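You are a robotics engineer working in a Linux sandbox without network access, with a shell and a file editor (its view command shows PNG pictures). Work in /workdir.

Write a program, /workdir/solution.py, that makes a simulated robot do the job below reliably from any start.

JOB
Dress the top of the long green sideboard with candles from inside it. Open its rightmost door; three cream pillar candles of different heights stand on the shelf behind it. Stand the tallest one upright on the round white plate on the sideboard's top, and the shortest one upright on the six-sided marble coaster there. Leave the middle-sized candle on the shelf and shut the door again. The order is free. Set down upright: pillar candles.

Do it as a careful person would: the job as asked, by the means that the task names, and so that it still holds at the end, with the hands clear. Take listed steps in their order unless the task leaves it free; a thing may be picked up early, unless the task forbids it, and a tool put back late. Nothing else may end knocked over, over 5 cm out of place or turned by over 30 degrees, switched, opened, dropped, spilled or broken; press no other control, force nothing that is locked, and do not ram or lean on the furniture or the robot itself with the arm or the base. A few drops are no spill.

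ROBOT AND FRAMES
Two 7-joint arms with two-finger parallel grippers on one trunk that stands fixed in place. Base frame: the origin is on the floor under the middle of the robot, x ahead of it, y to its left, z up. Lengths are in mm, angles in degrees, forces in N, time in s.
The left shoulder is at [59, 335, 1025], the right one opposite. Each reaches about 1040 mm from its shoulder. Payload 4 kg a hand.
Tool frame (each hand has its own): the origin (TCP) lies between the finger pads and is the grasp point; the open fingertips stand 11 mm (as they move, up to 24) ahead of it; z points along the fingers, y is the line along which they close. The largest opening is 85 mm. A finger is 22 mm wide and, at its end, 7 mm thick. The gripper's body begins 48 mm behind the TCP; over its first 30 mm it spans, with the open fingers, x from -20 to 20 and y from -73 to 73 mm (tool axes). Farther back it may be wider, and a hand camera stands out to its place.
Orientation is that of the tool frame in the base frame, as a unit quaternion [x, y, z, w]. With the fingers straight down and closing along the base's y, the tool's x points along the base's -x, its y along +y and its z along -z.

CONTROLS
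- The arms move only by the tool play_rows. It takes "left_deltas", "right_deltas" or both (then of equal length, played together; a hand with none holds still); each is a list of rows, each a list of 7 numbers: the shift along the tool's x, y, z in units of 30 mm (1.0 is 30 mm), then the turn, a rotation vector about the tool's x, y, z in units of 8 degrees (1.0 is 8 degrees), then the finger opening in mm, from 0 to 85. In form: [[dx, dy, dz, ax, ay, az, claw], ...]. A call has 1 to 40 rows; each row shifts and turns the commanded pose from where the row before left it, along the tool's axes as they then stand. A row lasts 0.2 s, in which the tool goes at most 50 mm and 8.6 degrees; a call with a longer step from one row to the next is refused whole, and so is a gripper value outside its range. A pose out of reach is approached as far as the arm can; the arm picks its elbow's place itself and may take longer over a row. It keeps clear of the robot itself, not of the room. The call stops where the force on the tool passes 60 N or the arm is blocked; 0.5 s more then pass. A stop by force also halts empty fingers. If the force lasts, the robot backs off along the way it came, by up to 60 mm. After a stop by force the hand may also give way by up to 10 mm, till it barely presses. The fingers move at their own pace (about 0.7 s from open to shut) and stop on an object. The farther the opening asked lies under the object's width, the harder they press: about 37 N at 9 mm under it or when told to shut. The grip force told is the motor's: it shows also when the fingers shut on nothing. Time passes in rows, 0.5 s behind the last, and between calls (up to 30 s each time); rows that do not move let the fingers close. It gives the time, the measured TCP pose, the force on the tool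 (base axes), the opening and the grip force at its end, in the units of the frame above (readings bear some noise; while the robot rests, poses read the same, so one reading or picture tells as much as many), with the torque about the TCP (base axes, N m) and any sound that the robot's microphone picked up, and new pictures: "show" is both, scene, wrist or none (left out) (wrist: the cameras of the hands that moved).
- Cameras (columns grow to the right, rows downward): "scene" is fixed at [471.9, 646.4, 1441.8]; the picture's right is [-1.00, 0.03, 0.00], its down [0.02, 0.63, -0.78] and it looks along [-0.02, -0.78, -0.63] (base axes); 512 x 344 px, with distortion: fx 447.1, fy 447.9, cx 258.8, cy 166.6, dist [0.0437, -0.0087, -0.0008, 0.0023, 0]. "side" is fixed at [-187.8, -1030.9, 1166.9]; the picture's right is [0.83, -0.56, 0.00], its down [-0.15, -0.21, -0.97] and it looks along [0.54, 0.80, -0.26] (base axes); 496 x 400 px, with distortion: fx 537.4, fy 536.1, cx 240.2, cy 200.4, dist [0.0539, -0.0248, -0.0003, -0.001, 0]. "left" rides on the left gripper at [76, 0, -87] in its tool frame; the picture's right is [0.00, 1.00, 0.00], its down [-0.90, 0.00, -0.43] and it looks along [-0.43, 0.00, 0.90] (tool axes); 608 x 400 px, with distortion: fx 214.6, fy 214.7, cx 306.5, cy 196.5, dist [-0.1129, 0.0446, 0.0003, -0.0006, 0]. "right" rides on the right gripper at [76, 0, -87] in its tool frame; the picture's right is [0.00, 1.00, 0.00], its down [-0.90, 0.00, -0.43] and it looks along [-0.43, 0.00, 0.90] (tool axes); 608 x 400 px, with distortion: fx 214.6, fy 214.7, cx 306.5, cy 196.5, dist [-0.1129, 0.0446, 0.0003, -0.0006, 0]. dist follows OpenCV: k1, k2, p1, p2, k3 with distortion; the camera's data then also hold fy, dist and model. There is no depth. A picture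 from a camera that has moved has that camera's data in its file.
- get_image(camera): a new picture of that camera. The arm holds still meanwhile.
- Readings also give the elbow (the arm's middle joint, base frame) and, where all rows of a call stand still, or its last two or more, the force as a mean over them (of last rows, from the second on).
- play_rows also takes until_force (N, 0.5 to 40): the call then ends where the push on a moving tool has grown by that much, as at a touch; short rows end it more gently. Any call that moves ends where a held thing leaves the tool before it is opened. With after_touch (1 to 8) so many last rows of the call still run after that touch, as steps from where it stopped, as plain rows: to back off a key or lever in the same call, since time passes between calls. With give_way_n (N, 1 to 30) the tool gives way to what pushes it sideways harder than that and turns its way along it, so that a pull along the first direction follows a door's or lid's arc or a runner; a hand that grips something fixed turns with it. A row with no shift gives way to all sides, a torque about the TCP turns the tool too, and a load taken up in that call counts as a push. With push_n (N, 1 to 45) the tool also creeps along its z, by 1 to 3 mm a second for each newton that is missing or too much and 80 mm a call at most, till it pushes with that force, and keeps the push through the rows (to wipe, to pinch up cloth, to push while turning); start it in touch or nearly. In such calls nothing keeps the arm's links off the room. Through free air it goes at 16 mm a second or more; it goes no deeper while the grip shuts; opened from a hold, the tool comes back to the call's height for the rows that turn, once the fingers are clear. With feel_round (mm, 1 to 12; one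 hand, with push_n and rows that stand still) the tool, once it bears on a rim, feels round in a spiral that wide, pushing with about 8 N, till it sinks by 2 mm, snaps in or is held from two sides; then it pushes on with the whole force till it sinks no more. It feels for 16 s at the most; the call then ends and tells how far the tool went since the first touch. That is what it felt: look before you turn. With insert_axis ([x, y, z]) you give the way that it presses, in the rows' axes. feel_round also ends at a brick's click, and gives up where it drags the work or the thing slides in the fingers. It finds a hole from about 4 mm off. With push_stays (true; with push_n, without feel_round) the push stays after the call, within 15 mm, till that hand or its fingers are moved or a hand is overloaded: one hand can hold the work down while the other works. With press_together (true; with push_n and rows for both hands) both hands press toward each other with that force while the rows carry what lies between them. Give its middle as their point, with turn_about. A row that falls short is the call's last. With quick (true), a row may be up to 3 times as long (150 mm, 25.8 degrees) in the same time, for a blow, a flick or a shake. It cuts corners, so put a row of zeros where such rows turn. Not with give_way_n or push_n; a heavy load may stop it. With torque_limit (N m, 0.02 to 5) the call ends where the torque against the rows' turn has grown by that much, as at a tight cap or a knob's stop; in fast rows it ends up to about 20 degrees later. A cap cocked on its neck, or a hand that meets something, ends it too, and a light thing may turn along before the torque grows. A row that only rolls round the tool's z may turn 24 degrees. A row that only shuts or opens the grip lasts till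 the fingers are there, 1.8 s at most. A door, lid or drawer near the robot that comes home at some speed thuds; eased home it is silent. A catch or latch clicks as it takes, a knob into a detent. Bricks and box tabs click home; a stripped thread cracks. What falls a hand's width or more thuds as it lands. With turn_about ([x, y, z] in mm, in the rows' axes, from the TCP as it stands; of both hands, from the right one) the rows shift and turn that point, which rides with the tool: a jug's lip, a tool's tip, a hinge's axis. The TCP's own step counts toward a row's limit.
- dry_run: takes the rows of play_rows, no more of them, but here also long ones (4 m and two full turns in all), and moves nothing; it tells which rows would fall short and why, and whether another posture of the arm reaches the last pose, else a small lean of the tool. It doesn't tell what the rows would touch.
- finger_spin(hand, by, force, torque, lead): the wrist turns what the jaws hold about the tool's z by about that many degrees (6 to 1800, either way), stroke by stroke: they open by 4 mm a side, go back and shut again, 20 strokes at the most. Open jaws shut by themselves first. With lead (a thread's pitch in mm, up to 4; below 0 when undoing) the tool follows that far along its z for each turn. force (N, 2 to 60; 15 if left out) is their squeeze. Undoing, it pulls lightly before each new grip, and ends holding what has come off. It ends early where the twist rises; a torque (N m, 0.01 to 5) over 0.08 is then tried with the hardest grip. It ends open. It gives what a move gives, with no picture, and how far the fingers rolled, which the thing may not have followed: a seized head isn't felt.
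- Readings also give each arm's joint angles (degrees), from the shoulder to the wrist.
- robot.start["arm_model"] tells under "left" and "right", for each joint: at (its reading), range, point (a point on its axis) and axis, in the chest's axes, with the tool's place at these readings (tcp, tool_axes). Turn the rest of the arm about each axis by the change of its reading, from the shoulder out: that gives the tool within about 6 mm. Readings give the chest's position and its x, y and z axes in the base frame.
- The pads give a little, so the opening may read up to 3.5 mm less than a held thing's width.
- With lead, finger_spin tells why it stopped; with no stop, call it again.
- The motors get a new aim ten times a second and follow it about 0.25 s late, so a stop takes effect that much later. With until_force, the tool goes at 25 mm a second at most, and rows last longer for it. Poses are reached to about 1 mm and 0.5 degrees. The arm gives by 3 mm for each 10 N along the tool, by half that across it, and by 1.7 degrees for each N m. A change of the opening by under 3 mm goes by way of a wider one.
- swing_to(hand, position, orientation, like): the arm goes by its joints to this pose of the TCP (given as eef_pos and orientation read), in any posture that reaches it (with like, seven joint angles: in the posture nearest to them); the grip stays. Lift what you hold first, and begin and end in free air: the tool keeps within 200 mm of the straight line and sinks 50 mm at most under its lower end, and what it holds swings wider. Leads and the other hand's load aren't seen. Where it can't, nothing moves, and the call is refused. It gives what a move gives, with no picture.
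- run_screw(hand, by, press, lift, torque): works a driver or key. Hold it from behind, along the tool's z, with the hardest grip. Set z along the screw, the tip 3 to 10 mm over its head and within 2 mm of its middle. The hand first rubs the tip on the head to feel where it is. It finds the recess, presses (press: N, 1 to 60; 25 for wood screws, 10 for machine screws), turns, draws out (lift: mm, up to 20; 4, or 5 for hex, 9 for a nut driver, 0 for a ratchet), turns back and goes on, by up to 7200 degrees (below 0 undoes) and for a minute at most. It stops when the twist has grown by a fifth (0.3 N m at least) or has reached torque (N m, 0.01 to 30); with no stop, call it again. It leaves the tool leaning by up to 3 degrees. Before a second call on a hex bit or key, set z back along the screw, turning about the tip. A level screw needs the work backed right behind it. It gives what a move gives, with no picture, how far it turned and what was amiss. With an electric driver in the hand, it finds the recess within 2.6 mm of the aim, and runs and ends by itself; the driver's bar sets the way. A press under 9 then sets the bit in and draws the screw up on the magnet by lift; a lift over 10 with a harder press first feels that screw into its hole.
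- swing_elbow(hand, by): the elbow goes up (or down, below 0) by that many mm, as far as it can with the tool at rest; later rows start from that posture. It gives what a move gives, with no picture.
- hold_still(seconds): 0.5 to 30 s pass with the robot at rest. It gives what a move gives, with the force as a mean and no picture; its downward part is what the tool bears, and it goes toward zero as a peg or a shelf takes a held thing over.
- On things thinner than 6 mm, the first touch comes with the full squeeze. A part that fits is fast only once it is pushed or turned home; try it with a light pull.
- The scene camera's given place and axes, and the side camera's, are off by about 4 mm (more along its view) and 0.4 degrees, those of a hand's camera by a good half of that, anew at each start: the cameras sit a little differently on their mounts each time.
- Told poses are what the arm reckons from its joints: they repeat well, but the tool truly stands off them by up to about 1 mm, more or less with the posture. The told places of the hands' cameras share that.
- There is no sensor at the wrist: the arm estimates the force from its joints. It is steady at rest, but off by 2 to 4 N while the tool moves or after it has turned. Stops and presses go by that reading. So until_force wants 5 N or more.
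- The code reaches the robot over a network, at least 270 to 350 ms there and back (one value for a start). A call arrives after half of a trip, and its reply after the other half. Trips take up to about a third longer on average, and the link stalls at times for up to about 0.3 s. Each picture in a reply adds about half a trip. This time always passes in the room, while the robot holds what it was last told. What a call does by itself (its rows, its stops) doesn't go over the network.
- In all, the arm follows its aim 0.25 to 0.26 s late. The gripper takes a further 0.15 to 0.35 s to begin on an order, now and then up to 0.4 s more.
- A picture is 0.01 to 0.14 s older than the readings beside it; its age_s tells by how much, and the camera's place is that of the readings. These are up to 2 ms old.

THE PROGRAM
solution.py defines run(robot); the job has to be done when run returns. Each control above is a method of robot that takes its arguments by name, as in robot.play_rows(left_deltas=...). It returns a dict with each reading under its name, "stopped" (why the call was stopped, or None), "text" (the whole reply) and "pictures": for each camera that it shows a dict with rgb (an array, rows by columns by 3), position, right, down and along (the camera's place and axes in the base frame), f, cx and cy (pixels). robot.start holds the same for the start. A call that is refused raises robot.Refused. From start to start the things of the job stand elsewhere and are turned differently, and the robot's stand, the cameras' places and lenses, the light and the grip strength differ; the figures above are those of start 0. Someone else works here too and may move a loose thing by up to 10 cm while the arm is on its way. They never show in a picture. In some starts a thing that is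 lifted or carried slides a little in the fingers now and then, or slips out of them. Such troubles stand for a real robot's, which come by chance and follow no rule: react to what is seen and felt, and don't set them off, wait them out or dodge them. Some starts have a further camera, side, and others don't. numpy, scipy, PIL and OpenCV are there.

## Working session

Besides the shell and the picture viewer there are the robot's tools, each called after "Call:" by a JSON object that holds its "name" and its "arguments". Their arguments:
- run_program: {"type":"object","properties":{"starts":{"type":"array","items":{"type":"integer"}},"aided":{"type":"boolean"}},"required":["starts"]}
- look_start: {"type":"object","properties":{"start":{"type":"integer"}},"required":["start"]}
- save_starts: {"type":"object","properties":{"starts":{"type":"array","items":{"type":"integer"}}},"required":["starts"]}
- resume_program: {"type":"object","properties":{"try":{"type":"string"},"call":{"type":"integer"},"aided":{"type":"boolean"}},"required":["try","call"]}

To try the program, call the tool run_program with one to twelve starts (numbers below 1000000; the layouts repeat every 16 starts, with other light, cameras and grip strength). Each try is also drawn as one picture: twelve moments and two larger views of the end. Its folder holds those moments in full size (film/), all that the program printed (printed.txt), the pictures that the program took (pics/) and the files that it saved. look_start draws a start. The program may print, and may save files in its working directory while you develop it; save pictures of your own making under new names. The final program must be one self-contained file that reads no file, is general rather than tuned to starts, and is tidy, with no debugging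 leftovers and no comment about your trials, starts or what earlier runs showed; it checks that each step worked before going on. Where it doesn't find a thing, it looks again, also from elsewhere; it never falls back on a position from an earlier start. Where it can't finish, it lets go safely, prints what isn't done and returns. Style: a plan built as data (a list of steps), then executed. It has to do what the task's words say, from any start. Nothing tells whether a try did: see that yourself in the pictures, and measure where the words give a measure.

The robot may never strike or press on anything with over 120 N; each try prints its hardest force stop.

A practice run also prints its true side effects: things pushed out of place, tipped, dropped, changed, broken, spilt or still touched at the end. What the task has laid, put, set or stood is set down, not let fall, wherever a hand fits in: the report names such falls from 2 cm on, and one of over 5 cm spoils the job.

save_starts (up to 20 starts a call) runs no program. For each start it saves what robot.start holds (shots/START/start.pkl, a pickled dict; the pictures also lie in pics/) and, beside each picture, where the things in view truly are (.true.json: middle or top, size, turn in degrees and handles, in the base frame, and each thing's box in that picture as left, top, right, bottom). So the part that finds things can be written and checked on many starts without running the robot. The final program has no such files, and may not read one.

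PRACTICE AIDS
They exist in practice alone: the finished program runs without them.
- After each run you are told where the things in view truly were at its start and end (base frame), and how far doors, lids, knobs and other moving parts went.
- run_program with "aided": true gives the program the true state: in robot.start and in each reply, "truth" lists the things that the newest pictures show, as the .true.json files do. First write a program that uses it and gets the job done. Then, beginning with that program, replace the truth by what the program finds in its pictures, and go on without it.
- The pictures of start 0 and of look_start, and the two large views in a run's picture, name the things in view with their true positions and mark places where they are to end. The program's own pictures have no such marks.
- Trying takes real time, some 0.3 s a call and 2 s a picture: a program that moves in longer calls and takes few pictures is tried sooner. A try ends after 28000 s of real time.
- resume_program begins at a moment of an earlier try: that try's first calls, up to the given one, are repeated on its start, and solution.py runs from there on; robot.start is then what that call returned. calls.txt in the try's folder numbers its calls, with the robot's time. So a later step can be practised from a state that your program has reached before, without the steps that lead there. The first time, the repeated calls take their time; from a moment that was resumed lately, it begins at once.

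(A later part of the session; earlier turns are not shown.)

```bash
cd /workdir/dev && cat p2_plan.py
```

```text
# ---------------------------------------------------------------- planning

AMPLE = 22.0    # a margin beyond this makes a route no better
LEAST = 1.5     # a route with less margin is given up


class Routes:
    """A batch of candidate tool paths for one arm, each with the postures it leads through.

    Every entry of `data` has one row per route. Routes branch over options, grow by straight legs
    and are dropped as soon as they come too near to anything.
    """

    def __init__(self, arm, **data):
        self.arm = arm
        self.data = {"margin": np.array([AMPLE]), "cost": np.zeros(1), "mass": np.zeros(1),
                     **{name: np.asarray(value, float)[None] for name, value in data.items()}}

    def __len__(self):
        return len(self.data["margin"])

    def __getitem__(self, name):
        return self.data[name]

    def __setitem__(self, name, value):
        self.data[name] = value

    def keep(self, which):
        self.data = {name: value[which] for name, value in self.data.items()}
        return self

    def branch(self, **options):
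        for name, values in options.items():
            count = len(self)
            self.keep(np.repeat(np.arange(count), len(values)))
            self[name] = np.tile(np.asarray(values, float), count)
        return self

    def worth(self):
        return self["margin"] - self["cost"]

    def prune(self, count, *kinds):
        """Keep the best routes, taking in turn from each kind so that all kinds stay alive."""
        self.keep(np.argsort(-self.worth(), kind="stable"))
        if kinds and len(self):
            kind = np.unique(np.column_stack([self[name] for name in kinds]), axis=0, return_inverse=True)[1]
            seen, rank = {}, []
            for k in kind.ravel():
                seen[k] = seen.get(k, -1) + 1
                rank.append(seen[k])
            self.keep(np.argsort(rank, kind="stable"))
        return self.keep(slice(count))

    def limit(self, margin):
        self["margin"] = np.minimum(self["margin"], margin)
        return self.keep(self["margin"] >= LEAST)

    def begin(self, tcp, axes, room, gap, seeds, rng):
        """Find postures for each route's first pose, from random seeds."""
        self["tcp"], self["axes"] = tcp, axes
        self.keep(self.arm.may_reach(tcp, axes))
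        local, radii = hand_balls(gap)
        middles = self["tcp"][:, None] + local @ self["axes"].transpose(0, 2, 1)
        self.limit(least_clearance(room.distance(middles) - radii))
        if len(self):
            self.branch(seed=np.arange(seeds))
            q = rng.uniform((-90, 15, -100, 40, -170, -90, -170), (90, 90, 100, 120, 170, 90, 170), (len(self), 7))
            q = self.arm.approach(q, self["tcp"], self["axes"], 12, 2e-3)
            q = self.arm.approach(q, self["tcp"], self["axes"], 4)
            self["q"] = (q + 180) % 360 - 180
            self.judge(room, gap)
        return self

    def judge(self, room, gap):
        """Weigh the present postures: clearance, joint limits, singularity and the held candle."""
        pose = self.arm.pose(self["q"])
        tcp, axes, _, jacobian = pose
        agility = np.sqrt(np.abs(np.linalg.eigvalsh(jacobian @ jacobian.transpose(0, 2, 1))[:, 0]))
        margin = np.minimum(self.arm.margin(self["q"], room, gap, pose, self["mass"]), 600 * (agility - 0.012))
        if "load" in self.data:
            held = tcp[:, None] + self["load"] @ axes.transpose(0, 2, 1)
            margin = np.minimum(margin, room.distance(held).min(1) - CANDLE_RADIUS)
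        missed = (length(tcp - self["tcp"]) > 2) | (length(turn_between(axes, self["axes"])) > 0.02)
        return self.limit(np.where(missed, -1, margin))

    def go(self, tcp, axes, room, gap):
        """Add a straight leg to these poses."""
        if not len(self):
            return self
        self["goal"], self["goal axes"] = tcp, axes
        steps = max(length(tcp - self["tcp"]).max() / 25, length(turn_between(self["axes"], axes)).max() / 0.1)
        for left in range(int(steps) + 1, 0, -1):
            turn = turn_between(self["axes"], self["goal axes"]) / left
            self["tcp"] = self["tcp"] + (self["goal"] - self["tcp"]) / left
            self["axes"] = Rotation.from_rotvec(turn).as_matrix() @ self["axes"]
            self["q"] = self.arm.approach(self["q"], self["tcp"], self["axes"], 2)
            self[f"posture {len(self.data)}"] = self["q"]
            if not len(self.judge(room, gap)):
                break
        return self

    def ranked(self):
        """The routes one by one as plain dicts, best first."""
        for i in np.argsort(-self.worth()):
            route = {name: value[i] for name, value in self.data.items()}
            postures = [value for name, value in route.items() if name.startswith("posture")]
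            yield {**route, "hand": self.arm.hand, "worth": route["margin"] - route["cost"],
                   "postures": np.array(postures + [route["q"]])}


def best_first(batches):
    return sorted((route for routes in batches for route in routes.ranked()), key=lambda r: -r["worth"])


def joint_travel(a, b):
    """A measure of the work of swinging between postures; the big joints count most."""
    return np.abs(a - b) @ (1.0, 1.0, 0.8, 0.8, 0.4, 0.5, 0.25)


def swing_margin(arm, a, b, room):
    """How much more margin than they need the straight joint paths from postures a to postures b have.

    A path may be as tight as its ends are, but has to gain room with the distance from them.
    """
    a, b = np.broadcast_arrays(np.atleast_2d(a), np.atleast_2d(b))
    steps = int(np.clip(joint_travel(a, b).max() / 4, 4, 70))
    shares = np.linspace(0, 1, steps + 1)
    least, alive = np.full(len(a), np.inf), np.arange(len(a))
    ends = [arm.margin(end, room)[:, None] for end in (a, b)]
    travel = joint_travel(a, b)[:, None]
    for offset in (2, 0, 1, 3):
        part = shares[offset::4]
        q = a[alive, None] + part[:, None] * (b - a)[alive, None]
        margin = arm.margin(q.reshape(-1, 7), room).reshape(len(alive), len(part))
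        wanted = np.minimum(np.minimum(ends[0][alive] - 2 + part * travel[alive] * 0.7,
                                       ends[1][alive] - 2 + (1 - part) * travel[alive] * 0.7), AMPLE)
        least[alive] = np.minimum(least[alive], (margin - wanted).min(1))
        alive = alive[least[alive] >= 0]
        if not len(alive):
            break
    return least


def find_swing(arm, start, goal, room, rng, direct=True):
    """Postures that lead an empty hand clear of everything from start to goal, or None."""
    if direct and swing_margin(arm, start, goal, room)[0] >= 0:
        return [goal]
    paths = [[[start]], [[goal]]]
    for spread in (15, 25, 40, 40, 60):
        vias = start + rng.uniform(-0.1, 1.1, (240, 1)) * (goal - start) + rng.normal(0, spread, (240, 7))
        vias = vias[arm.margin(vias, room) > AMPLE][:90]
        if not len(vias):
            continue
        reached = []
        for tree in paths:
            costs = np.array([joint_travel(path[-1], vias) + 0.3 * path_travel(path) for path in tree])
            nearest = [tree[i] for i in costs.argmin(0)]
            clear = swing_margin(arm, np.array([path[-1] for path in nearest]), vias, room) >= 0
            reached.append({i: nearest[i] + [vias[i]] for i in np.flatnonzero(clear)})
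            tree.extend(reached[-1].values())
        joined = [reached[0][i] + reached[1][i][-2::-1] for i in reached[0] if i in reached[1]]
        if joined:
            return min(joined, key=path_travel)[1:]
    return None


def path_travel(path):
    return sum(joint_travel(a, b) for a, b in zip(path, path[1:]))


def split_swing(arm, a, b):
    """Cut a swing into hops in which the tool keeps near its straight line, as swing_to demands."""
    shares = np.linspace(0, 1, 13)[:, None]
    tcp = arm.pose(a + shares * (b - a))[0]
    strays = length(tcp - (tcp[0] + shares * (tcp[-1] - tcp[0]))).max()
    if strays < 130 and tcp[:, 2].min() > min(tcp[0, 2], tcp[-1, 2]) - 30 and np.abs(b - a).max() < 150:
        return [b]
    return split_swing(arm, a, (a + b) / 2) + split_swing(arm, (a + b) / 2, b)


def tab_pose(angle, pitch, roll, back=0.0):
    """The pose that holds the door's tab by its two sides, or stands back from it along the fingers."""
    fingers = direction(0.0, pitch)
    corner = 21 * fingers + 11 * direction(0.0, pitch - 90.0)
    hold = vectors(DOOR_FACE - 5.5 - np.maximum(corner[..., 0], 11), TAB_V, TAB_LIP_Z + 10)
    return turned(about_z(angle), hold - back * fingers), tool_axes(angle, pitch, roll)


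def widest_door(room):
    """The widest angle to which the door swings clear of the robot's trunk."""
    edge = vectors(np.array([TAB_LIP, DOOR_FACE, 15, 15]), np.array([485, DOOR_WIDTH, DOOR_WIDTH, DOOR_WIDTH]),
                   np.array([730, 730, 730, 400]))
    angles = np.arange(0.0, 91.0)
    clear = room.trunk_distance(edge @ about_z(angles).transpose(0, 2, 1)).min(1) > 15
    return angles[np.cumprod(clear).sum() - 1]


def door_routes(arm, now, room, first, last, rng):
    """Ways to take the tab at one door angle and lead it to another."""
    routes = Routes(arm, gap=TAB_GAP).branch(pitch=(66, 74, 82, 90, 98, 106), roll=(0, 180))
    routes.begin(*tab_pose(first, routes["pitch"], routes["roll"], 75), replace(room, door=first), TAB_GAP, 40, rng)
    if not len(routes):
        return routes
    routes["start"] = routes["q"]
    routes["cost"] = joint_travel(routes["q"], now) / 60 + np.abs(routes["pitch"] - 86) / 10
    routes.prune(120, "pitch", "roll")
    free = replace(room, door=None)
    routes.go(*tab_pose(first, routes["pitch"], routes["roll"]), free, TAB_GAP)
    for angle in np.linspace(first, last, int(abs(last - first) / 6) + 2)[1:]:
        routes.go(*tab_pose(angle, routes["pitch"], routes["roll"]), free, TAB_GAP)
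    return routes.go(*tab_pose(last, routes["pitch"], routes["roll"], 75), free, TAB_GAP)


LIFT = 14.0              # how far a candle is lifted over the shelf
CARRY_Z = TOP_Z + 45.0   # the height of a candle's foot on its way over the top
OUTSIDE_U = -62.0        # where a candle rises past the top's edge
HELD_GAP = 2 * CANDLE_RADIUS


@dataclass(frozen=True)
class Manner:
    """How a candle is fetched."""
    gap: float = OPEN_GAP
    least: float = 4.0            # the least margin of a route
    slack: float = 0.0            # how far the hand may reach into a neighbouring candle, which then gives way
    aheads: tuple = (0, 6)        # how far ahead of the TCP the candle's axis may stand
    lifts: tuple = (LIFT, 26.0)   # with the camera over the hand, and under it, where it cannot see a slide


ROOMY = Manner()
SNUG = Manner(gap=HELD_GAP + 9, least=LEAST, slack=7.0)
BY_FINGERTIPS = replace(SNUG, aheads=(11, 17), lifts=(8.0, 8.0))


def grip_pose(grip, place):
    """The tool pose that holds an upright candle at a place: its foot's u, v, z and the hand's heading.

    A grip has the tool's pitch and roll, the TCP's `rise` over the foot and how far the candle's
    axis stands `ahead` of the TCP.
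    """
    rise, ahead, heading = np.asarray(grip["rise"]), np.asarray(grip["ahead"]), place[..., 3]
    return (place[..., :3] + rise[..., None] * UP - ahead[..., None] * direction(heading),
            tool_axes(heading, grip["pitch"], grip["roll"]))


def drawn_back(place, back, rise=0.0, bearing=0.0):
    """The place that lies this far back from another, against its heading turned by the bearing."""
    way = direction(place[..., 3] + bearing)
    return place + vectors(-back * way[..., 0], -back * way[..., 1], rise, 0.0)


def hand_margin(grip, place, room, gap):
    tcp, axes = grip_pose(grip, place)
    local, radii = hand_balls(gap)
    return least_clearance(room.distance(tcp[:, None] + local @ axes.transpose(0, 2, 1)) - radii)


class CandleRoutes(Routes):
    """Routes that go from place to place with one grip."""

    def lead(self, name, place, room, gap):
        if len(self):
            self[name] = self["place"] = np.broadcast_to(place, (len(self), 4))
            self.go(*grip_pose(self, self["place"]), room, gap)
        return self

    def take_load(self, height):
        """From here on the routes carry the candle, as three balls along its axis."""
        heights = np.linspace(CANDLE_RADIUS + 25, max(height - 22, CANDLE_RADIUS + 25), 3)
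        centres = vectors(self["ahead"][:, None], 0.0, heights - self["rise"][:, None])
        self["load"] = centres @ tool_axes(0.0, self["pitch"], self["roll"])
        self["mass"] = np.full(len(self), CANDLE_MASS * height)

    def choose_grips(self, candle, room, manner, firm):
        """Branch over the side grips of a candle that leave room for the hand.

        A firm grip lies well under the candle's top and in full view of the hand's camera.
        """
        self.branch(heading=np.arange(-75, 76, 5), pitch=np.arange(6, 39, 4), roll=(0,) if firm else (0, 180),
                    under=(30, 42, 60, 75) if firm else (14, 20, 30, 42, 60, 75), ahead=manner.aheads)
        pitch, under, ahead = np.radians(self["pitch"]), self["under"], self["ahead"]
        palm_to_rim = 48 - (CANDLE_RADIUS - ahead) * np.cos(pitch) - under * np.sin(pitch)
        palm_to_side = 48 * np.cos(pitch) - 20 * np.sin(pitch) - CANDLE_RADIUS + ahead
        self["rise"] = candle.height - under
        self["lift"] = np.where(self["roll"], manner.lifts[1], manner.lifts[0])
        self["place"] = vectors(*candle.foot, self["heading"])
        self["cost"] = (np.abs(self["pitch"] - 18) / 8 + self["roll"] / 40 + ahead / 2 + np.maximum(42 - under, 0) / 3
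                        + np.abs(self["rise"] - 0.55 * candle.height) / 15)
        self.keep((self["rise"] >= 0.4 * candle.height) & (np.maximum(palm_to_rim, palm_to_side) >= 2))
        self.keep(self.arm.may_reach(*grip_pose(self, self["place"])))
        self.limit(hand_margin(self, self["place"], room, manner.gap))
        self.limit(hand_margin(self, drawn_back(self["place"], 0, self["lift"]), room, HELD_GAP))
        self.limit(hand_margin(self, drawn_back(self["place"], 50), room, manner.gap))
        self["tier"] = self["pitch"] // 14
        return self.prune(170, "heading", "roll", "tier")

    def add_way_in(self, now, room, candle, gap, rng):
        """Find the way from free air to each grip, planned backward from the grip."""
        self.begin(*grip_pose(self, self["place"]), room, gap, 14, rng)
        if not len(self):
            return self
        self["grip"], self["grip q"] = self["place"], self["q"]
        self["cost"] = self["cost"] + joint_travel(self["q"], now) / 100
        self.prune(200, "heading", "roll", "tier").branch(reach=(60, 125))
        self["cost"] = self["cost"] + (125 - self["reach"]) / 30
        self.lead("stand off", drawn_back(self["grip"], self["reach"]), room, gap)
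        if candle.inside:
            self.prune(110, "heading", "roll").branch(aside=(-70, 0, 70, 140), veer=(0, 0.5))
            self["cost"] = self["cost"] + np.abs(self["aside"]) / 200 + self["veer"]
            place = self["place"]
            self.lead("entry", vectors(OUTSIDE_U, place[:, 1] + self["aside"], place[:, 2] + 15,
                                       place[:, 3] * (1 - self["veer"])), room, gap)
        else:
            self.lead("entry", drawn_back(self["place"], 20, 40), room, gap)
        self["start"] = self["q"]
        self.prune(70, "heading", "roll")
        if len(self):
            self["q"], self["place"] = self["grip q"], self["grip"]
            self["tcp"], self["axes"] = grip_pose(self, self["grip"])
        return self

    def add_drawing(self, room):
        """Draw the lifted candle from among its neighbours."""
        self.branch(back=(40, 100), bearing=(-55, 0, 55))
        self["cost"] = self["cost"] + np.abs(self["bearing"]) / 55
        self.lead("drawn", drawn_back(self["place"], self["back"], 0, self["bearing"]), room, HELD_GAP)
        return self.prune(70, "heading", "roll", "bearing")

    def add_way_out(self, room):
        """Take the candle out of the cupboard and raise it over the top's edge."""
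        self.branch(shift=(-130, -60, 0, 60, 130), swerve=(-25, 0, 25))
        self["cost"] = self["cost"] + np.abs(self["shift"]) / 150 + np.abs(self["swerve"]) / 50
        place = self["place"] + vectors(0.0, self["shift"], 0.0, self["swerve"])
        self.lead("outside", vectors(OUTSIDE_U, *place.T[1:]), room, HELD_GAP)
        self["facing"] = self["place"][:, 3] // 10
        place = self.prune(200, "facing", "shift")["place"]
        self.lead("raised", vectors(OUTSIDE_U, place[:, 1], CARRY_Z, place[:, 3]), room, HELD_GAP)
        return self.prune(50, "facing", "tier")

    def add_way_down(self, room, spots):
        """Carry the candle over one of the spots (best first), set it down and draw the open hand back."""
        self.branch(spot=range(len(spots)), last=np.arange(-75, 76, 15), lead_in=(0, 110))
        self["cost"] = (self["cost"] + np.abs(self["last"] - self["place"][:, 3]) / 60 + self["lead_in"] / 200
                        + self["spot"] / 2)
        self["down"] = np.column_stack([spots[self["spot"].astype(int)], self["last"]])
        self.keep(self.arm.may_reach(*grip_pose(self, self["down"])))
        self.limit(hand_margin(self, self["down"], room, OPEN_GAP)).prune(600, "spot", "last", "lead_in")
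        self["height"] = CARRY_Z - self["down"][:, 2] if spots[0, 2] > DOOR_TOP_Z else self["lift"]
        self.lead("before", drawn_back(self["down"], self["lead_in"], self["height"]), room, HELD_GAP)
        self.lead("over", drawn_back(self["down"], 0, self["height"]), room, HELD_GAP)
        self.data.pop("load")
        self.lead("down", self["down"], room, HELD_GAP)
        return self.lead("away", drawn_back(self["down"], 110, LIFT), room, OPEN_GAP)


def fetch_routes(arm, now, room, candle, spots, manner, rng):
    """Ways for one arm to take a candle from the shelf or the top and stand it on one of the spots."""
    to_top = spots[0, 2] > DOOR_TOP_Z
    routes = CandleRoutes(arm, gap=manner.gap).choose_grips(candle, room, manner, firm=to_top)
    if not len(routes) or not len(routes.add_way_in(now, room, candle, manner.gap, rng)):
        return routes
    routes.take_load(candle.height)
    routes.lead("lifted", drawn_back(routes["grip"], 0, routes["lift"]), room, HELD_GAP)
    if not candle.inside:
        routes.lead("raised", drawn_back(routes["grip"], 0, CARRY_Z - candle.z), room, HELD_GAP)
    elif len(routes.add_drawing(room)) and to_top:
        routes.add_way_out(room)
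    return routes.add_way_down(room, spots)


def placing_routes(arm, now, room, grip, place, height, spots):
    """Ways to stand a candle on one of the spots from the place where it is now held aloft."""
    tcp, axes = arm.pose(now[None])[:2]
    routes = CandleRoutes(arm, q=now, tcp=tcp[0], axes=axes[0], place=place, **grip)
    routes.take_load(height)
    return routes.add_way_down(room, spots)


def free_spots(room, shunned):
    """The spots near the shelf's front that have the most room round them, best first."""
    spots = grid((SHELF_FRONT + 52, SHELF_FRONT + 85), np.arange(70, 480, 30), (SHELF_Z,))
    gaps = [post_distance(spots + 4 * UP, room.posts), spots[:, 1], 540 - spots[:, 1]]
    if room.balls is not None:
        gaps += [ball_distance(spots + z * UP, room.balls) for z in (20, 60, 100)]
    roominess = np.minimum.reduce(gaps) * (length(spots - shunned) > 40)
    best = np.argsort(-roominess)[:6]
    return spots[best[roominess[best] > CANDLE_RADIUS + 8]]


@dataclass(frozen=True)
class Outlook:
    """Points that a camera is to see, and the spans of distance, elevation and heading to see them from."""
    sights: np.ndarray
    distances: tuple
    elevations: tuple
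    headings: tuple


def view_routes(arm, now, room, outlook, blockers, shunned, rng):
    """Postures from which the hand's camera has all the sights in the open part of its picture."""
    sights, count = outlook.sights, 700
    routes = Routes(arm).branch(distance=rng.uniform(*outlook.distances, count))
    heading, elevation = rng.uniform(*outlook.headings, count), rng.uniform(*outlook.elevations, count)
    eye = sights.mean(0) - routes["distance"][:, None] * direction(heading, elevation)
    roll = rng.choice([0.0, 180.0], count) + rng.normal(0, 25, count)
    axes = tool_axes(heading, elevation, roll) @ Rotation.from_euler("y", 9, degrees=True).as_matrix()
    routes["eye"], routes["tcp"], routes["axes"] = eye, eye - turned(axes, CAMERA_AT), axes
    seen = (sights - eye[:, None]) @ axes
    tilt = np.degrees(np.arctan2(-seen[..., 0], seen[..., 2]))
    framed = (tilt > -10) & (tilt < 27) & (np.abs(seen[..., 1]) < seen[..., 2])
    lines = eye[:, None, None] + np.linspace(0.05, 0.85, 17)[:, None] * (sights - eye[:, None])[:, :, None]
    hidden = (replace(room, balls=blockers).distance(lines) < 4).any(2)
    routes["cost"] = 12 * (hidden | ~framed).mean(1) * len(sights) ** 0.5 + routes["distance"] / 100
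    for place in shunned:
        routes["cost"] = routes["cost"] + np.maximum(160 - length(eye - place), 0) / 10
    routes.keep(arm.may_reach(routes["tcp"], axes)).prune(160)
    routes.begin(routes["tcp"], routes["axes"], room, OPEN_GAP, 5, rng)
    if len(routes):
        routes["start"] = routes["q"]
        routes["cost"] = routes["cost"] + joint_travel(routes["q"], now) / 80
    return routes.prune(25)
```

```bash
cd /workdir/dev && cat p3_vision.py p4_drive.py
```

```text
# ---------------------------------------------------------------- seeing

# Weights on the logarithms of red, green and blue under which a thing outshines what lies round it.
BRASS, WHITE, CREAM = (1.3, 0.0, -0.5), (1.0, -0.6, 0.4), (-0.6, 0.0, 1.4)
ANY_COLOUR = (0.33, 0.33, 0.33), (1.0, 0.0, -1.0), (-0.7, 1.4, -0.7)
FAINT = 0.012   # a slope of these, for each pixel, under which an edge counts less
# One open jaw and half of the palm in the hand's own picture, in focal lengths from its middle.
JAW_OUTLINE = np.array([(0.25, 0.61), (0.29, 0.5), (0.21, 0.33), (0.21, 0.08), (0.36, 0.08), (0.56, 0.3),
                        (0.78, 0.32), (1.4, 1.0)])


class View:
    """A picture with its camera placed in the sideboard's frame. Pixels are complex: column + row * 1j."""

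    def __init__(self, picture, site):
        self.site = site
        self.eye = site.from_base(picture["position"])
        self.axes = site.axes.T @ np.column_stack([picture[name] for name in ("right", "down", "along")])
        self.lens = np.array([[picture["f"], 0, picture["cx"]], [0, picture.get("fy", picture["f"]), picture["cy"]],
                              [0, 0, 1]])
        self.dist = np.array(picture.get("dist", np.zeros(5)), float)
        self.colours = np.log(cv2.GaussianBlur(picture["rgb"].astype(np.float32), (0, 0), 1.0) + 10)
        self.clear = np.pad(np.ones(np.subtract(self.colours.shape[:2], 4), np.uint8), 2)

    def project(self, points):
        x, y, z = np.moveaxis((points - self.eye) @ self.axes, -1, 0)
        flat = (x + 1j * y) / np.maximum(z, 1.0)
        square = np.minimum(flat.real ** 2 + flat.imag ** 2, 3.5)
        k1, k2, p1, p2, k3 = self.dist
        skew = p2 + 1j * p1
        bent = flat * (1 + square * (k1 + square * (k2 + square * k3)) + 2 * (flat * np.conj(skew)).real) + square * skew
        return self.lens[0, 0] * bent.real + self.lens[0, 2] + 1j * (self.lens[1, 1] * bent.imag + self.lens[1, 2])

    def shows(self, points):
        """The share of these points that lie in the open part of the picture."""
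        pixels = self.project(points)
        return ndimage.map_coordinates(self.clear, (pixels.imag, pixels.real), order=0).mean()

    def hide(self, points):
        """Mark what the convex body with these corners covers as unseen."""
        if ((points - self.eye) @ self.axes[:, 2]).min() > 5:
            pixels = self.project(points)
            cv2.fillConvexPoly(self.clear, cv2.convexHull(vectors(pixels.real, pixels.imag).astype(np.int32)), 0)

    def hide_jaws(self, gap):
        side = JAW_OUTLINE - ((OPEN_GAP - gap) / 260, 0.0)
        corners = np.vstack([side, side[::-1] * (-1, 1)]) * np.diag(self.lens)[:2] + self.lens[:2, 2]
        cv2.fillPoly(self.clear, [corners.astype(np.int32)], 0)

    def hide_candle(self, candle):
        self.hide(np.vstack([candle.ring(-2, 4), candle.ring(candle.height + 4, 4)]))


class Edges:
    """A view's edges, each scaled against the strongest near it. Without a hue, any change of colour counts."""

    def __init__(self, view, hue=None):
        self.view, self.signed = view, hue is not None
        planes = view.colours @ np.transpose([hue] if self.signed else ANY_COLOUR)
        slopes = np.gradient(planes, axis=1) + 1j * np.gradient(planes, axis=0)
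        strength = np.sqrt((np.abs(slopes) ** 2).sum(2))
        way = slopes[..., 0] / (strength + 1e-6) if self.signed else (slopes ** 2).sum(2) / (strength ** 2 + 1e-9)
        strongest = np.hypot(ndimage.maximum_filter(strength, 7), FAINT)
        crisp = np.clip(2.5 - 3 * ndimage.uniform_filter(strength, 15) / strongest, 0, 1)
        sharp = view.clear * way * crisp * strength / strongest
        self.fields = {True: sharp, False: ndimage.gaussian_filter(sharp, 2.5)}

    def match(self, lines, exact=True):
        """How well each outline lies on edges, up to 1. Its lines run with the thing on their left."""
        total = weight = 0
        for line in lines:
            pixels = self.view.project(line)
            middle, run = (pixels[..., 1:] + pixels[..., :-1]) / 2, np.diff(pixels)
            size, way = np.minimum(np.abs(run), 30), np.conj(run) / (np.abs(run) + 1e-9)
            found = ndimage.map_coordinates(self.fields[exact], (middle.imag, middle.real), order=1)
            seen = ndimage.map_coordinates(self.view.clear, (middle.imag, middle.real), order=0)
            total = total - (size * ((found * way).imag if self.signed else (found * way ** 2).real)).sum(-1)
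            weight = weight + (size * (0.3 + 0.7 * seen)).sum(-1)
        return total / (weight + 10)


def best_of(score, *spans, tries=4):
    """Score a grid roughly, climb from its highest peaks, and give the best point with its exact score."""
    points, steps = grid(*spans), np.array([values[1] - values[0] for values in spans], float)
    scores = np.concatenate([score(*part.T, False) for part in np.array_split(points, len(points) // 2000 + 1)])
    table = scores.reshape([len(values) for values in spans])
    peaks = np.flatnonzero(table == ndimage.maximum_filter(table, 3))
    best = points[peaks[np.argsort(-scores[peaks])[:tries]]]
    around = steps * grid(*[(0, -0.5, 0.5, -1, 1) if len(spans) < 4 else (0, -0.7, 0.7)] * len(spans))
    for scale in (1, 0.6, 0.6, 0.3, 0.3, 0.15, 0.08):
        near = np.clip(best[:, None] + scale * around, points[0] - steps, points[-1] + steps)
        scores = score(*near.reshape(-1, len(spans)).T, True).reshape(len(best), -1)
        best = near[np.arange(len(best)), scores.argmax(1)]
    return best[scores.max(1).argmax()], scores.max()


def polygon(corners, pieces):
    """The line through these corners, each side cut into so many pieces."""
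    shares = np.arange(pieces)[:, None] / pieces
    cuts = corners[..., :-1, None, :] + shares * np.diff(corners, axis=-2)[..., None, :]
    return np.concatenate([cuts.reshape(*corners.shape[:-2], -1, 3), corners[..., -1:, :]], -2)


def shifted(line, u, v, angle):
    """Copies of a line, each turned about the frame's upright axis and then shifted."""
    return line @ np.swapaxes(about_z(angle), -1, -2) + vectors(u, v, 0.0)[..., None, :]


def tab_outline(v, pieces=5):
    back, lip, side = (10.0, v, DOOR_TOP_Z + 2), (TAB_LIP, v, TAB_LIP_Z), np.array([0, TAB_WIDTH / 2, 0])
    return polygon(np.array([back - side, back + side, lip + side, lip - side, back - side]), pieces)


def find_site(view, spans):
    """Place the sideboard by the tabs of its last two doors and its top's front edge.

    The spans are searched for the point midway between the tabs and for the turn of the view's frame.
    """
    brass, edges = Edges(view, BRASS), Edges(view)
    front = vectors(TOP_FRONT - 2, np.linspace(-480, 480, 49), TOP_Z - 2.5)

    def by_tabs(u, v, yaw, exact):
        tabs = (tab_outline(side * TAB_SPACING / 2, 5 if exact else 1) for side in (-1, 1))
        return brass.match([shifted(tab, u, v, yaw) for tab in tabs], exact)

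    def by_all(u, v, yaw, exact):
        return (2 * by_tabs(u, v, yaw, exact) + edges.match([shifted(front, u, v, yaw)], exact)) / 3

    (u, v, yaw), _ = best_of(by_tabs, *spans, tries=12)
    (u, v, yaw), match = best_of(by_all, span(u, 2, 2), span(v, 2, 2), span(yaw, 6, 0.4))
    origin = view.site.to_base((u, v, 0.0) - (TAB_V + TAB_SPACING / 2) * direction(yaw + 90))
    return Site(*origin[:2], view.site.yaw + yaw) if match > 0.5 else None


def find_door(view):
    """The door's angle, by where its tab is."""
    view.hide(grid((TOP_FRONT, 70), (400, 600), (TOP_Z,)))
    brass, tab = Edges(view, BRASS), tab_outline(TAB_V)

    def score(angle, out, exact):
        return brass.match([shifted(tab, *(out * direction(angle + 90).T)[:2], angle)], exact) - (out / 25) ** 2

    (angle, _), match = best_of(score, span(54, 56, 0.4), span(0, 4, 2))
    return max(angle, 0.0) if match > 0.45 else None


def find_stand(view, stand, expected=None):
    """Where a stand lies on the top. Less evidence will do at the place where it is expected."""
    white, sides = Edges(view, WHITE), stand.corners or 48
    rim = polygon(stand.radius * direction(np.linspace(0, 360, sides + 1)), 48 // sides)

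    def score(u, v, turn, exact):
        middle, line = vectors(u, v, stand.rim_z)[:, None], shifted(rim, 0.0, 0.0, turn)
        to_eye = (view.eye - middle) * (1, 1, 0)
        facing = np.clip(3 * (line * to_eye).sum(2) / (stand.radius * length(to_eye) + 1), 0, 1)
        bonus = 0 if expected is None else 0.2 * np.exp(-(length(vectors(u, v) - expected) / 25) ** 4)
        return white.match([middle + line - stand.thickness * facing[..., None] * UP], exact) + bonus

    (u, v, _), match = best_of(score, span(TOP_BACK / 2, TOP_BACK / 2 - 20, 7), span(310, 290, 7),
                               span(24, 24, 12) if stand.corners else (0, 1), tries=8)
    return np.array([u, v]) if match > 0.5 else None


def candle_outline(eye, foot, height, axes=np.eye(3)):
    """The lines of candles as seen from the eye: foot, two sides, skyline and the near half of the top's rim."""
    to_eye = turned(np.swapaxes(axes, -1, -2), eye - foot)
    facing = np.degrees(np.arctan2(to_eye[:, 1], to_eye[:, 0]))[:, None]
    half = np.degrees(np.arccos(CANDLE_RADIUS / np.maximum(length(to_eye[:, :2]), CANDLE_RADIUS)))[:, None]
    rise, shares = np.reshape(height, (-1, 1, 1)) * UP, np.linspace(-1, 1, 21)
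    near = CANDLE_RADIUS * direction(facing + half * shares)
    skyline = CANDLE_RADIUS * direction(np.where((to_eye[:, 2] > height)[:, None],
                                                 facing + 180 + (180 - half) * shares, facing - half * shares))
    upright = np.linspace(0.05, 0.95, 13)[:, None] * rise
    lines = [near, near[:, -1:] + upright, near[:, :1] + upright[:, ::-1], skyline + rise, near[:, ::-1] + rise]
    return [foot[:, None] + line @ np.swapaxes(axes, -1, -2) for line in lines]


def candle_match(cues, foot, height, exact):
    """How well upright candles lie on the edges of all these kinds."""
    lines = candle_outline(cues[0].view.eye, foot, height)
    return np.mean([cue.match(lines, exact) for cue in cues], 0)


def find_shelf_candle(view):
    """The clearest upright candle on the shelf, found by its foot and then measured."""
    cream, edges = Edges(view, CREAM), Edges(view)
    (u, v), by_foot = best_of(
        lambda u, v, exact: cream.match(candle_outline(view.eye, vectors(u, v, SHELF_Z), 60.0)[:3], exact),
        span(255, 150, 6), span(320, 280, 4), tries=10)
    (u, v, height), by_all = best_of(
        lambda u, v, height, exact: candle_match((cream, edges), vectors(u, v, SHELF_Z), height, exact),
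        span(u, 4, 2.5), span(v, 4, 2.5), span(110, 56, 3), tries=6)
    return Candle(u, v, SHELF_Z, height) if by_foot > 0.5 and by_all > 0.35 else None


def find_shelf_candles(view):
    """The candles on the shelf whose tops the view shows, so that their heights can be trusted."""
    found, clear = [], view.clear.copy()
    while len(found) < 4 and (candle := find_shelf_candle(view)):
        found.append(candle)
        view.hide_candle(candle)
    view.clear = clear
    return [candle for candle in found if view.shows(candle.ring(candle.height + 12)) > 0.8]


def fit_candle(view, guess, reach=20.0):
    """Where a known candle stands upright near its expected place; the camera's height may err a little."""
    cues = (Edges(view), Edges(view, CREAM)) if guess.inside else (Edges(view),)

    def score(u, v, error, exact):
        return candle_match(cues, vectors(u, v, guess.z + error), guess.height, exact) - (error / 25) ** 2

    (u, v, _), match = best_of(score, span(guess.u, reach, 2.5), span(guess.v, reach, 2.5), span(0, 4, 2), tries=6)
    return replace(guess, u=u, v=v) if match > 0.33 else None


def fit_grip(view, pose, grip, height):
    """The rise, ahead and pitch of a candle between the fingers, which let it slide and tip in their plane only."""
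    (tcp, axes), edges = pose, Edges(view)

    def score(rise, ahead, pitch, aside, exact):
        upright = axes @ np.swapaxes(tool_axes(0.0, pitch, grip["roll"]), -1, -2)
        foot = tcp + turned(upright, vectors(ahead, aside, -rise))
        match = edges.match(candle_outline(view.eye, foot, height, upright), exact)
        return match - exact * ((pitch - grip["pitch"]) / 25) ** 2

    best, match = best_of(score, span(grip["rise"] + 12, 24, 2), span(grip["ahead"] + 6, 18, 2),
                          span(grip["pitch"], 9, 3), span(0, 4, 2), tries=8)
    return best[:3] if match > 0.25 else None

# ---------------------------------------------------------------- driving the robot

def other_hand(hand):
    return HANDS[1 - HANDS.index(hand)]


class Driver:
    """Moves the arms and takes pictures, all in the sideboard's frame."""

    def __init__(self, robot):
        self.robot = robot
        self.reading = robot.start
        self.rng = np.random.default_rng(1)
        self.asked_gap = dict.fromkeys(HANDS, OPEN_GAP)
        self.loads = {}
        self.set_site(Site())

    def set_site(self, site):
        self.site = site
        self.aimed = {}
        self.arms = {hand: Arm(self.robot.start, hand, site) for hand in HANDS}

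    def posture(self, hand):
        return np.array(self.reading[f"{hand}_joint angles"], float)

    def gap(self, hand):
        return self.reading[f"{hand}_finger_gap"]

    def force(self, hand):
        return np.array(self.reading[f"{hand}_wrist_force"]) @ self.site.axes

    def pose(self, hand):
        axes = Rotation.from_quat(self.reading[f"{hand}_orientation"]).as_matrix()
        return self.site.from_base(self.reading[f"{hand}_eef_pos"]), self.site.axes.T @ axes

    def aim(self, hand):
        """The pose that the next rows start from: the last one asked for if it was reached, else the present one."""
        pose = self.pose(hand)
        aimed = self.aimed.get(hand, pose)
        return aimed if length(aimed[0] - pose[0]) < 5 else pose

    def volume(self, hand, grow=0.0):
        """The balls that cover an arm and what it holds."""
        tcp, axes = self.pose(hand)
        load = [(*(tcp + axes @ middle), CANDLE_RADIUS + 6 + grow) for middle in self.loads.get(hand, ())]
        return np.vstack([self.arms[hand].volume(self.posture(hand), self.gap(hand), grow), *load])

    def play(self, hand, rows, **options):
        """Play rows in calls of at most 40; tell why they were stopped, or None."""
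        for first in range(0, len(rows), 40):
            part = [[float(x) for x in (*row, self.asked_gap[hand])] for row in rows[first:first + 40]]
            self.reading = self.robot.play_rows(**{f"{hand}_deltas": part}, **options)
            if self.reading["stopped"]:
                self.aimed.pop(hand, None)
                return self.reading["stopped"]
        return None

    def glide(self, hand, poses, stride=30.0, ease=True, **options):
        """Lead the tool straight through the poses, by at most `stride` mm a row."""
        (tcp, axes), rows = self.aim(hand), []
        for goal, goal_axes in poses:
            shift, turn = goal - tcp, turn_between(axes, goal_axes)
            count = max(length(shift) / stride, np.degrees(length(turn)) / min(7.5, stride / 3))
            paces = np.ones(int(count) + 1)
            if ease:
                paces = np.r_[0.2, 0.55, paces, 0.55, 0.2] if count > 1.5 else np.r_[0.5, 1.0, 0.5]
            for share in paces / paces.sum():
                rows.append(np.r_[share * shift @ axes / 30, np.degrees(share * turn @ axes) / 8])
                axes = Rotation.from_rotvec(share * turn).as_matrix() @ axes
            tcp = tcp + shift
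        self.aimed[hand] = tcp, axes
        return self.play(hand, rows, **options)

    def move(self, hand, poses, stride=30.0, ease=True):
        """Glide, and make sure that the tool arrived."""
        stopped = self.glide(hand, poses, stride, ease)
        missed = length(self.pose(hand)[0] - poses[-1][0])
        if stopped or missed > 8:
            raise Failure(f"the {hand} hand ended {missed:.0f} mm from its goal ({stopped or 'out of reach'})")

    def set_gap(self, hand, gap):
        if gap != self.asked_gap[hand] or abs(gap - self.gap(hand)) > 3:
            self.asked_gap[hand] = gap
            self.play(hand, [np.zeros(6)])
        return self.gap(hand)

    def swing(self, hand, postures):
        """Swing through the postures; tell whether the arm followed them."""
        self.aimed.pop(hand, None)
        return all(self.hop(hand, q) for goal in postures
                   for q in split_swing(self.arms[hand], self.posture(hand), goal))

    def hop(self, hand, q):
        """Swing straight to a posture, in two halves if the whole is refused."""
        tcp, axes = (part[0] for part in self.arms[hand].pose(q[None])[:2])
        try:
            self.reading = self.robot.swing_to(
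                hand=hand, position=self.site.to_base(tcp).tolist(), like=q.tolist(),
                orientation=Rotation.from_matrix(self.site.axes @ axes).as_quat().tolist())
        except self.robot.Refused:
            halfway = (self.posture(hand) + q) / 2
            return joint_travel(halfway, q) > 25 and self.hop(hand, halfway) and self.hop(hand, q)
        return not self.reading["stopped"] and np.abs(self.posture(hand) - q).max() <= 12

    def look(self, camera):
        return self.view(self.robot.get_image(camera=camera)["pictures"][camera], camera)

    def view(self, picture, camera):
        """A picture with the parts that the arms hide marked as unseen."""
        view = View(picture, self.site)
        corners = direction(*grid(np.arange(0, 360, 45), (-70, -25, 25, 70)).T)
        for hand in HANDS:
            if hand != camera:
                for ball in self.volume(hand, 3):
                    view.hide(ball[:3] + ball[3] * corners)
            elif hand not in self.loads:
                view.hide_jaws(self.gap(hand))
        return view
```

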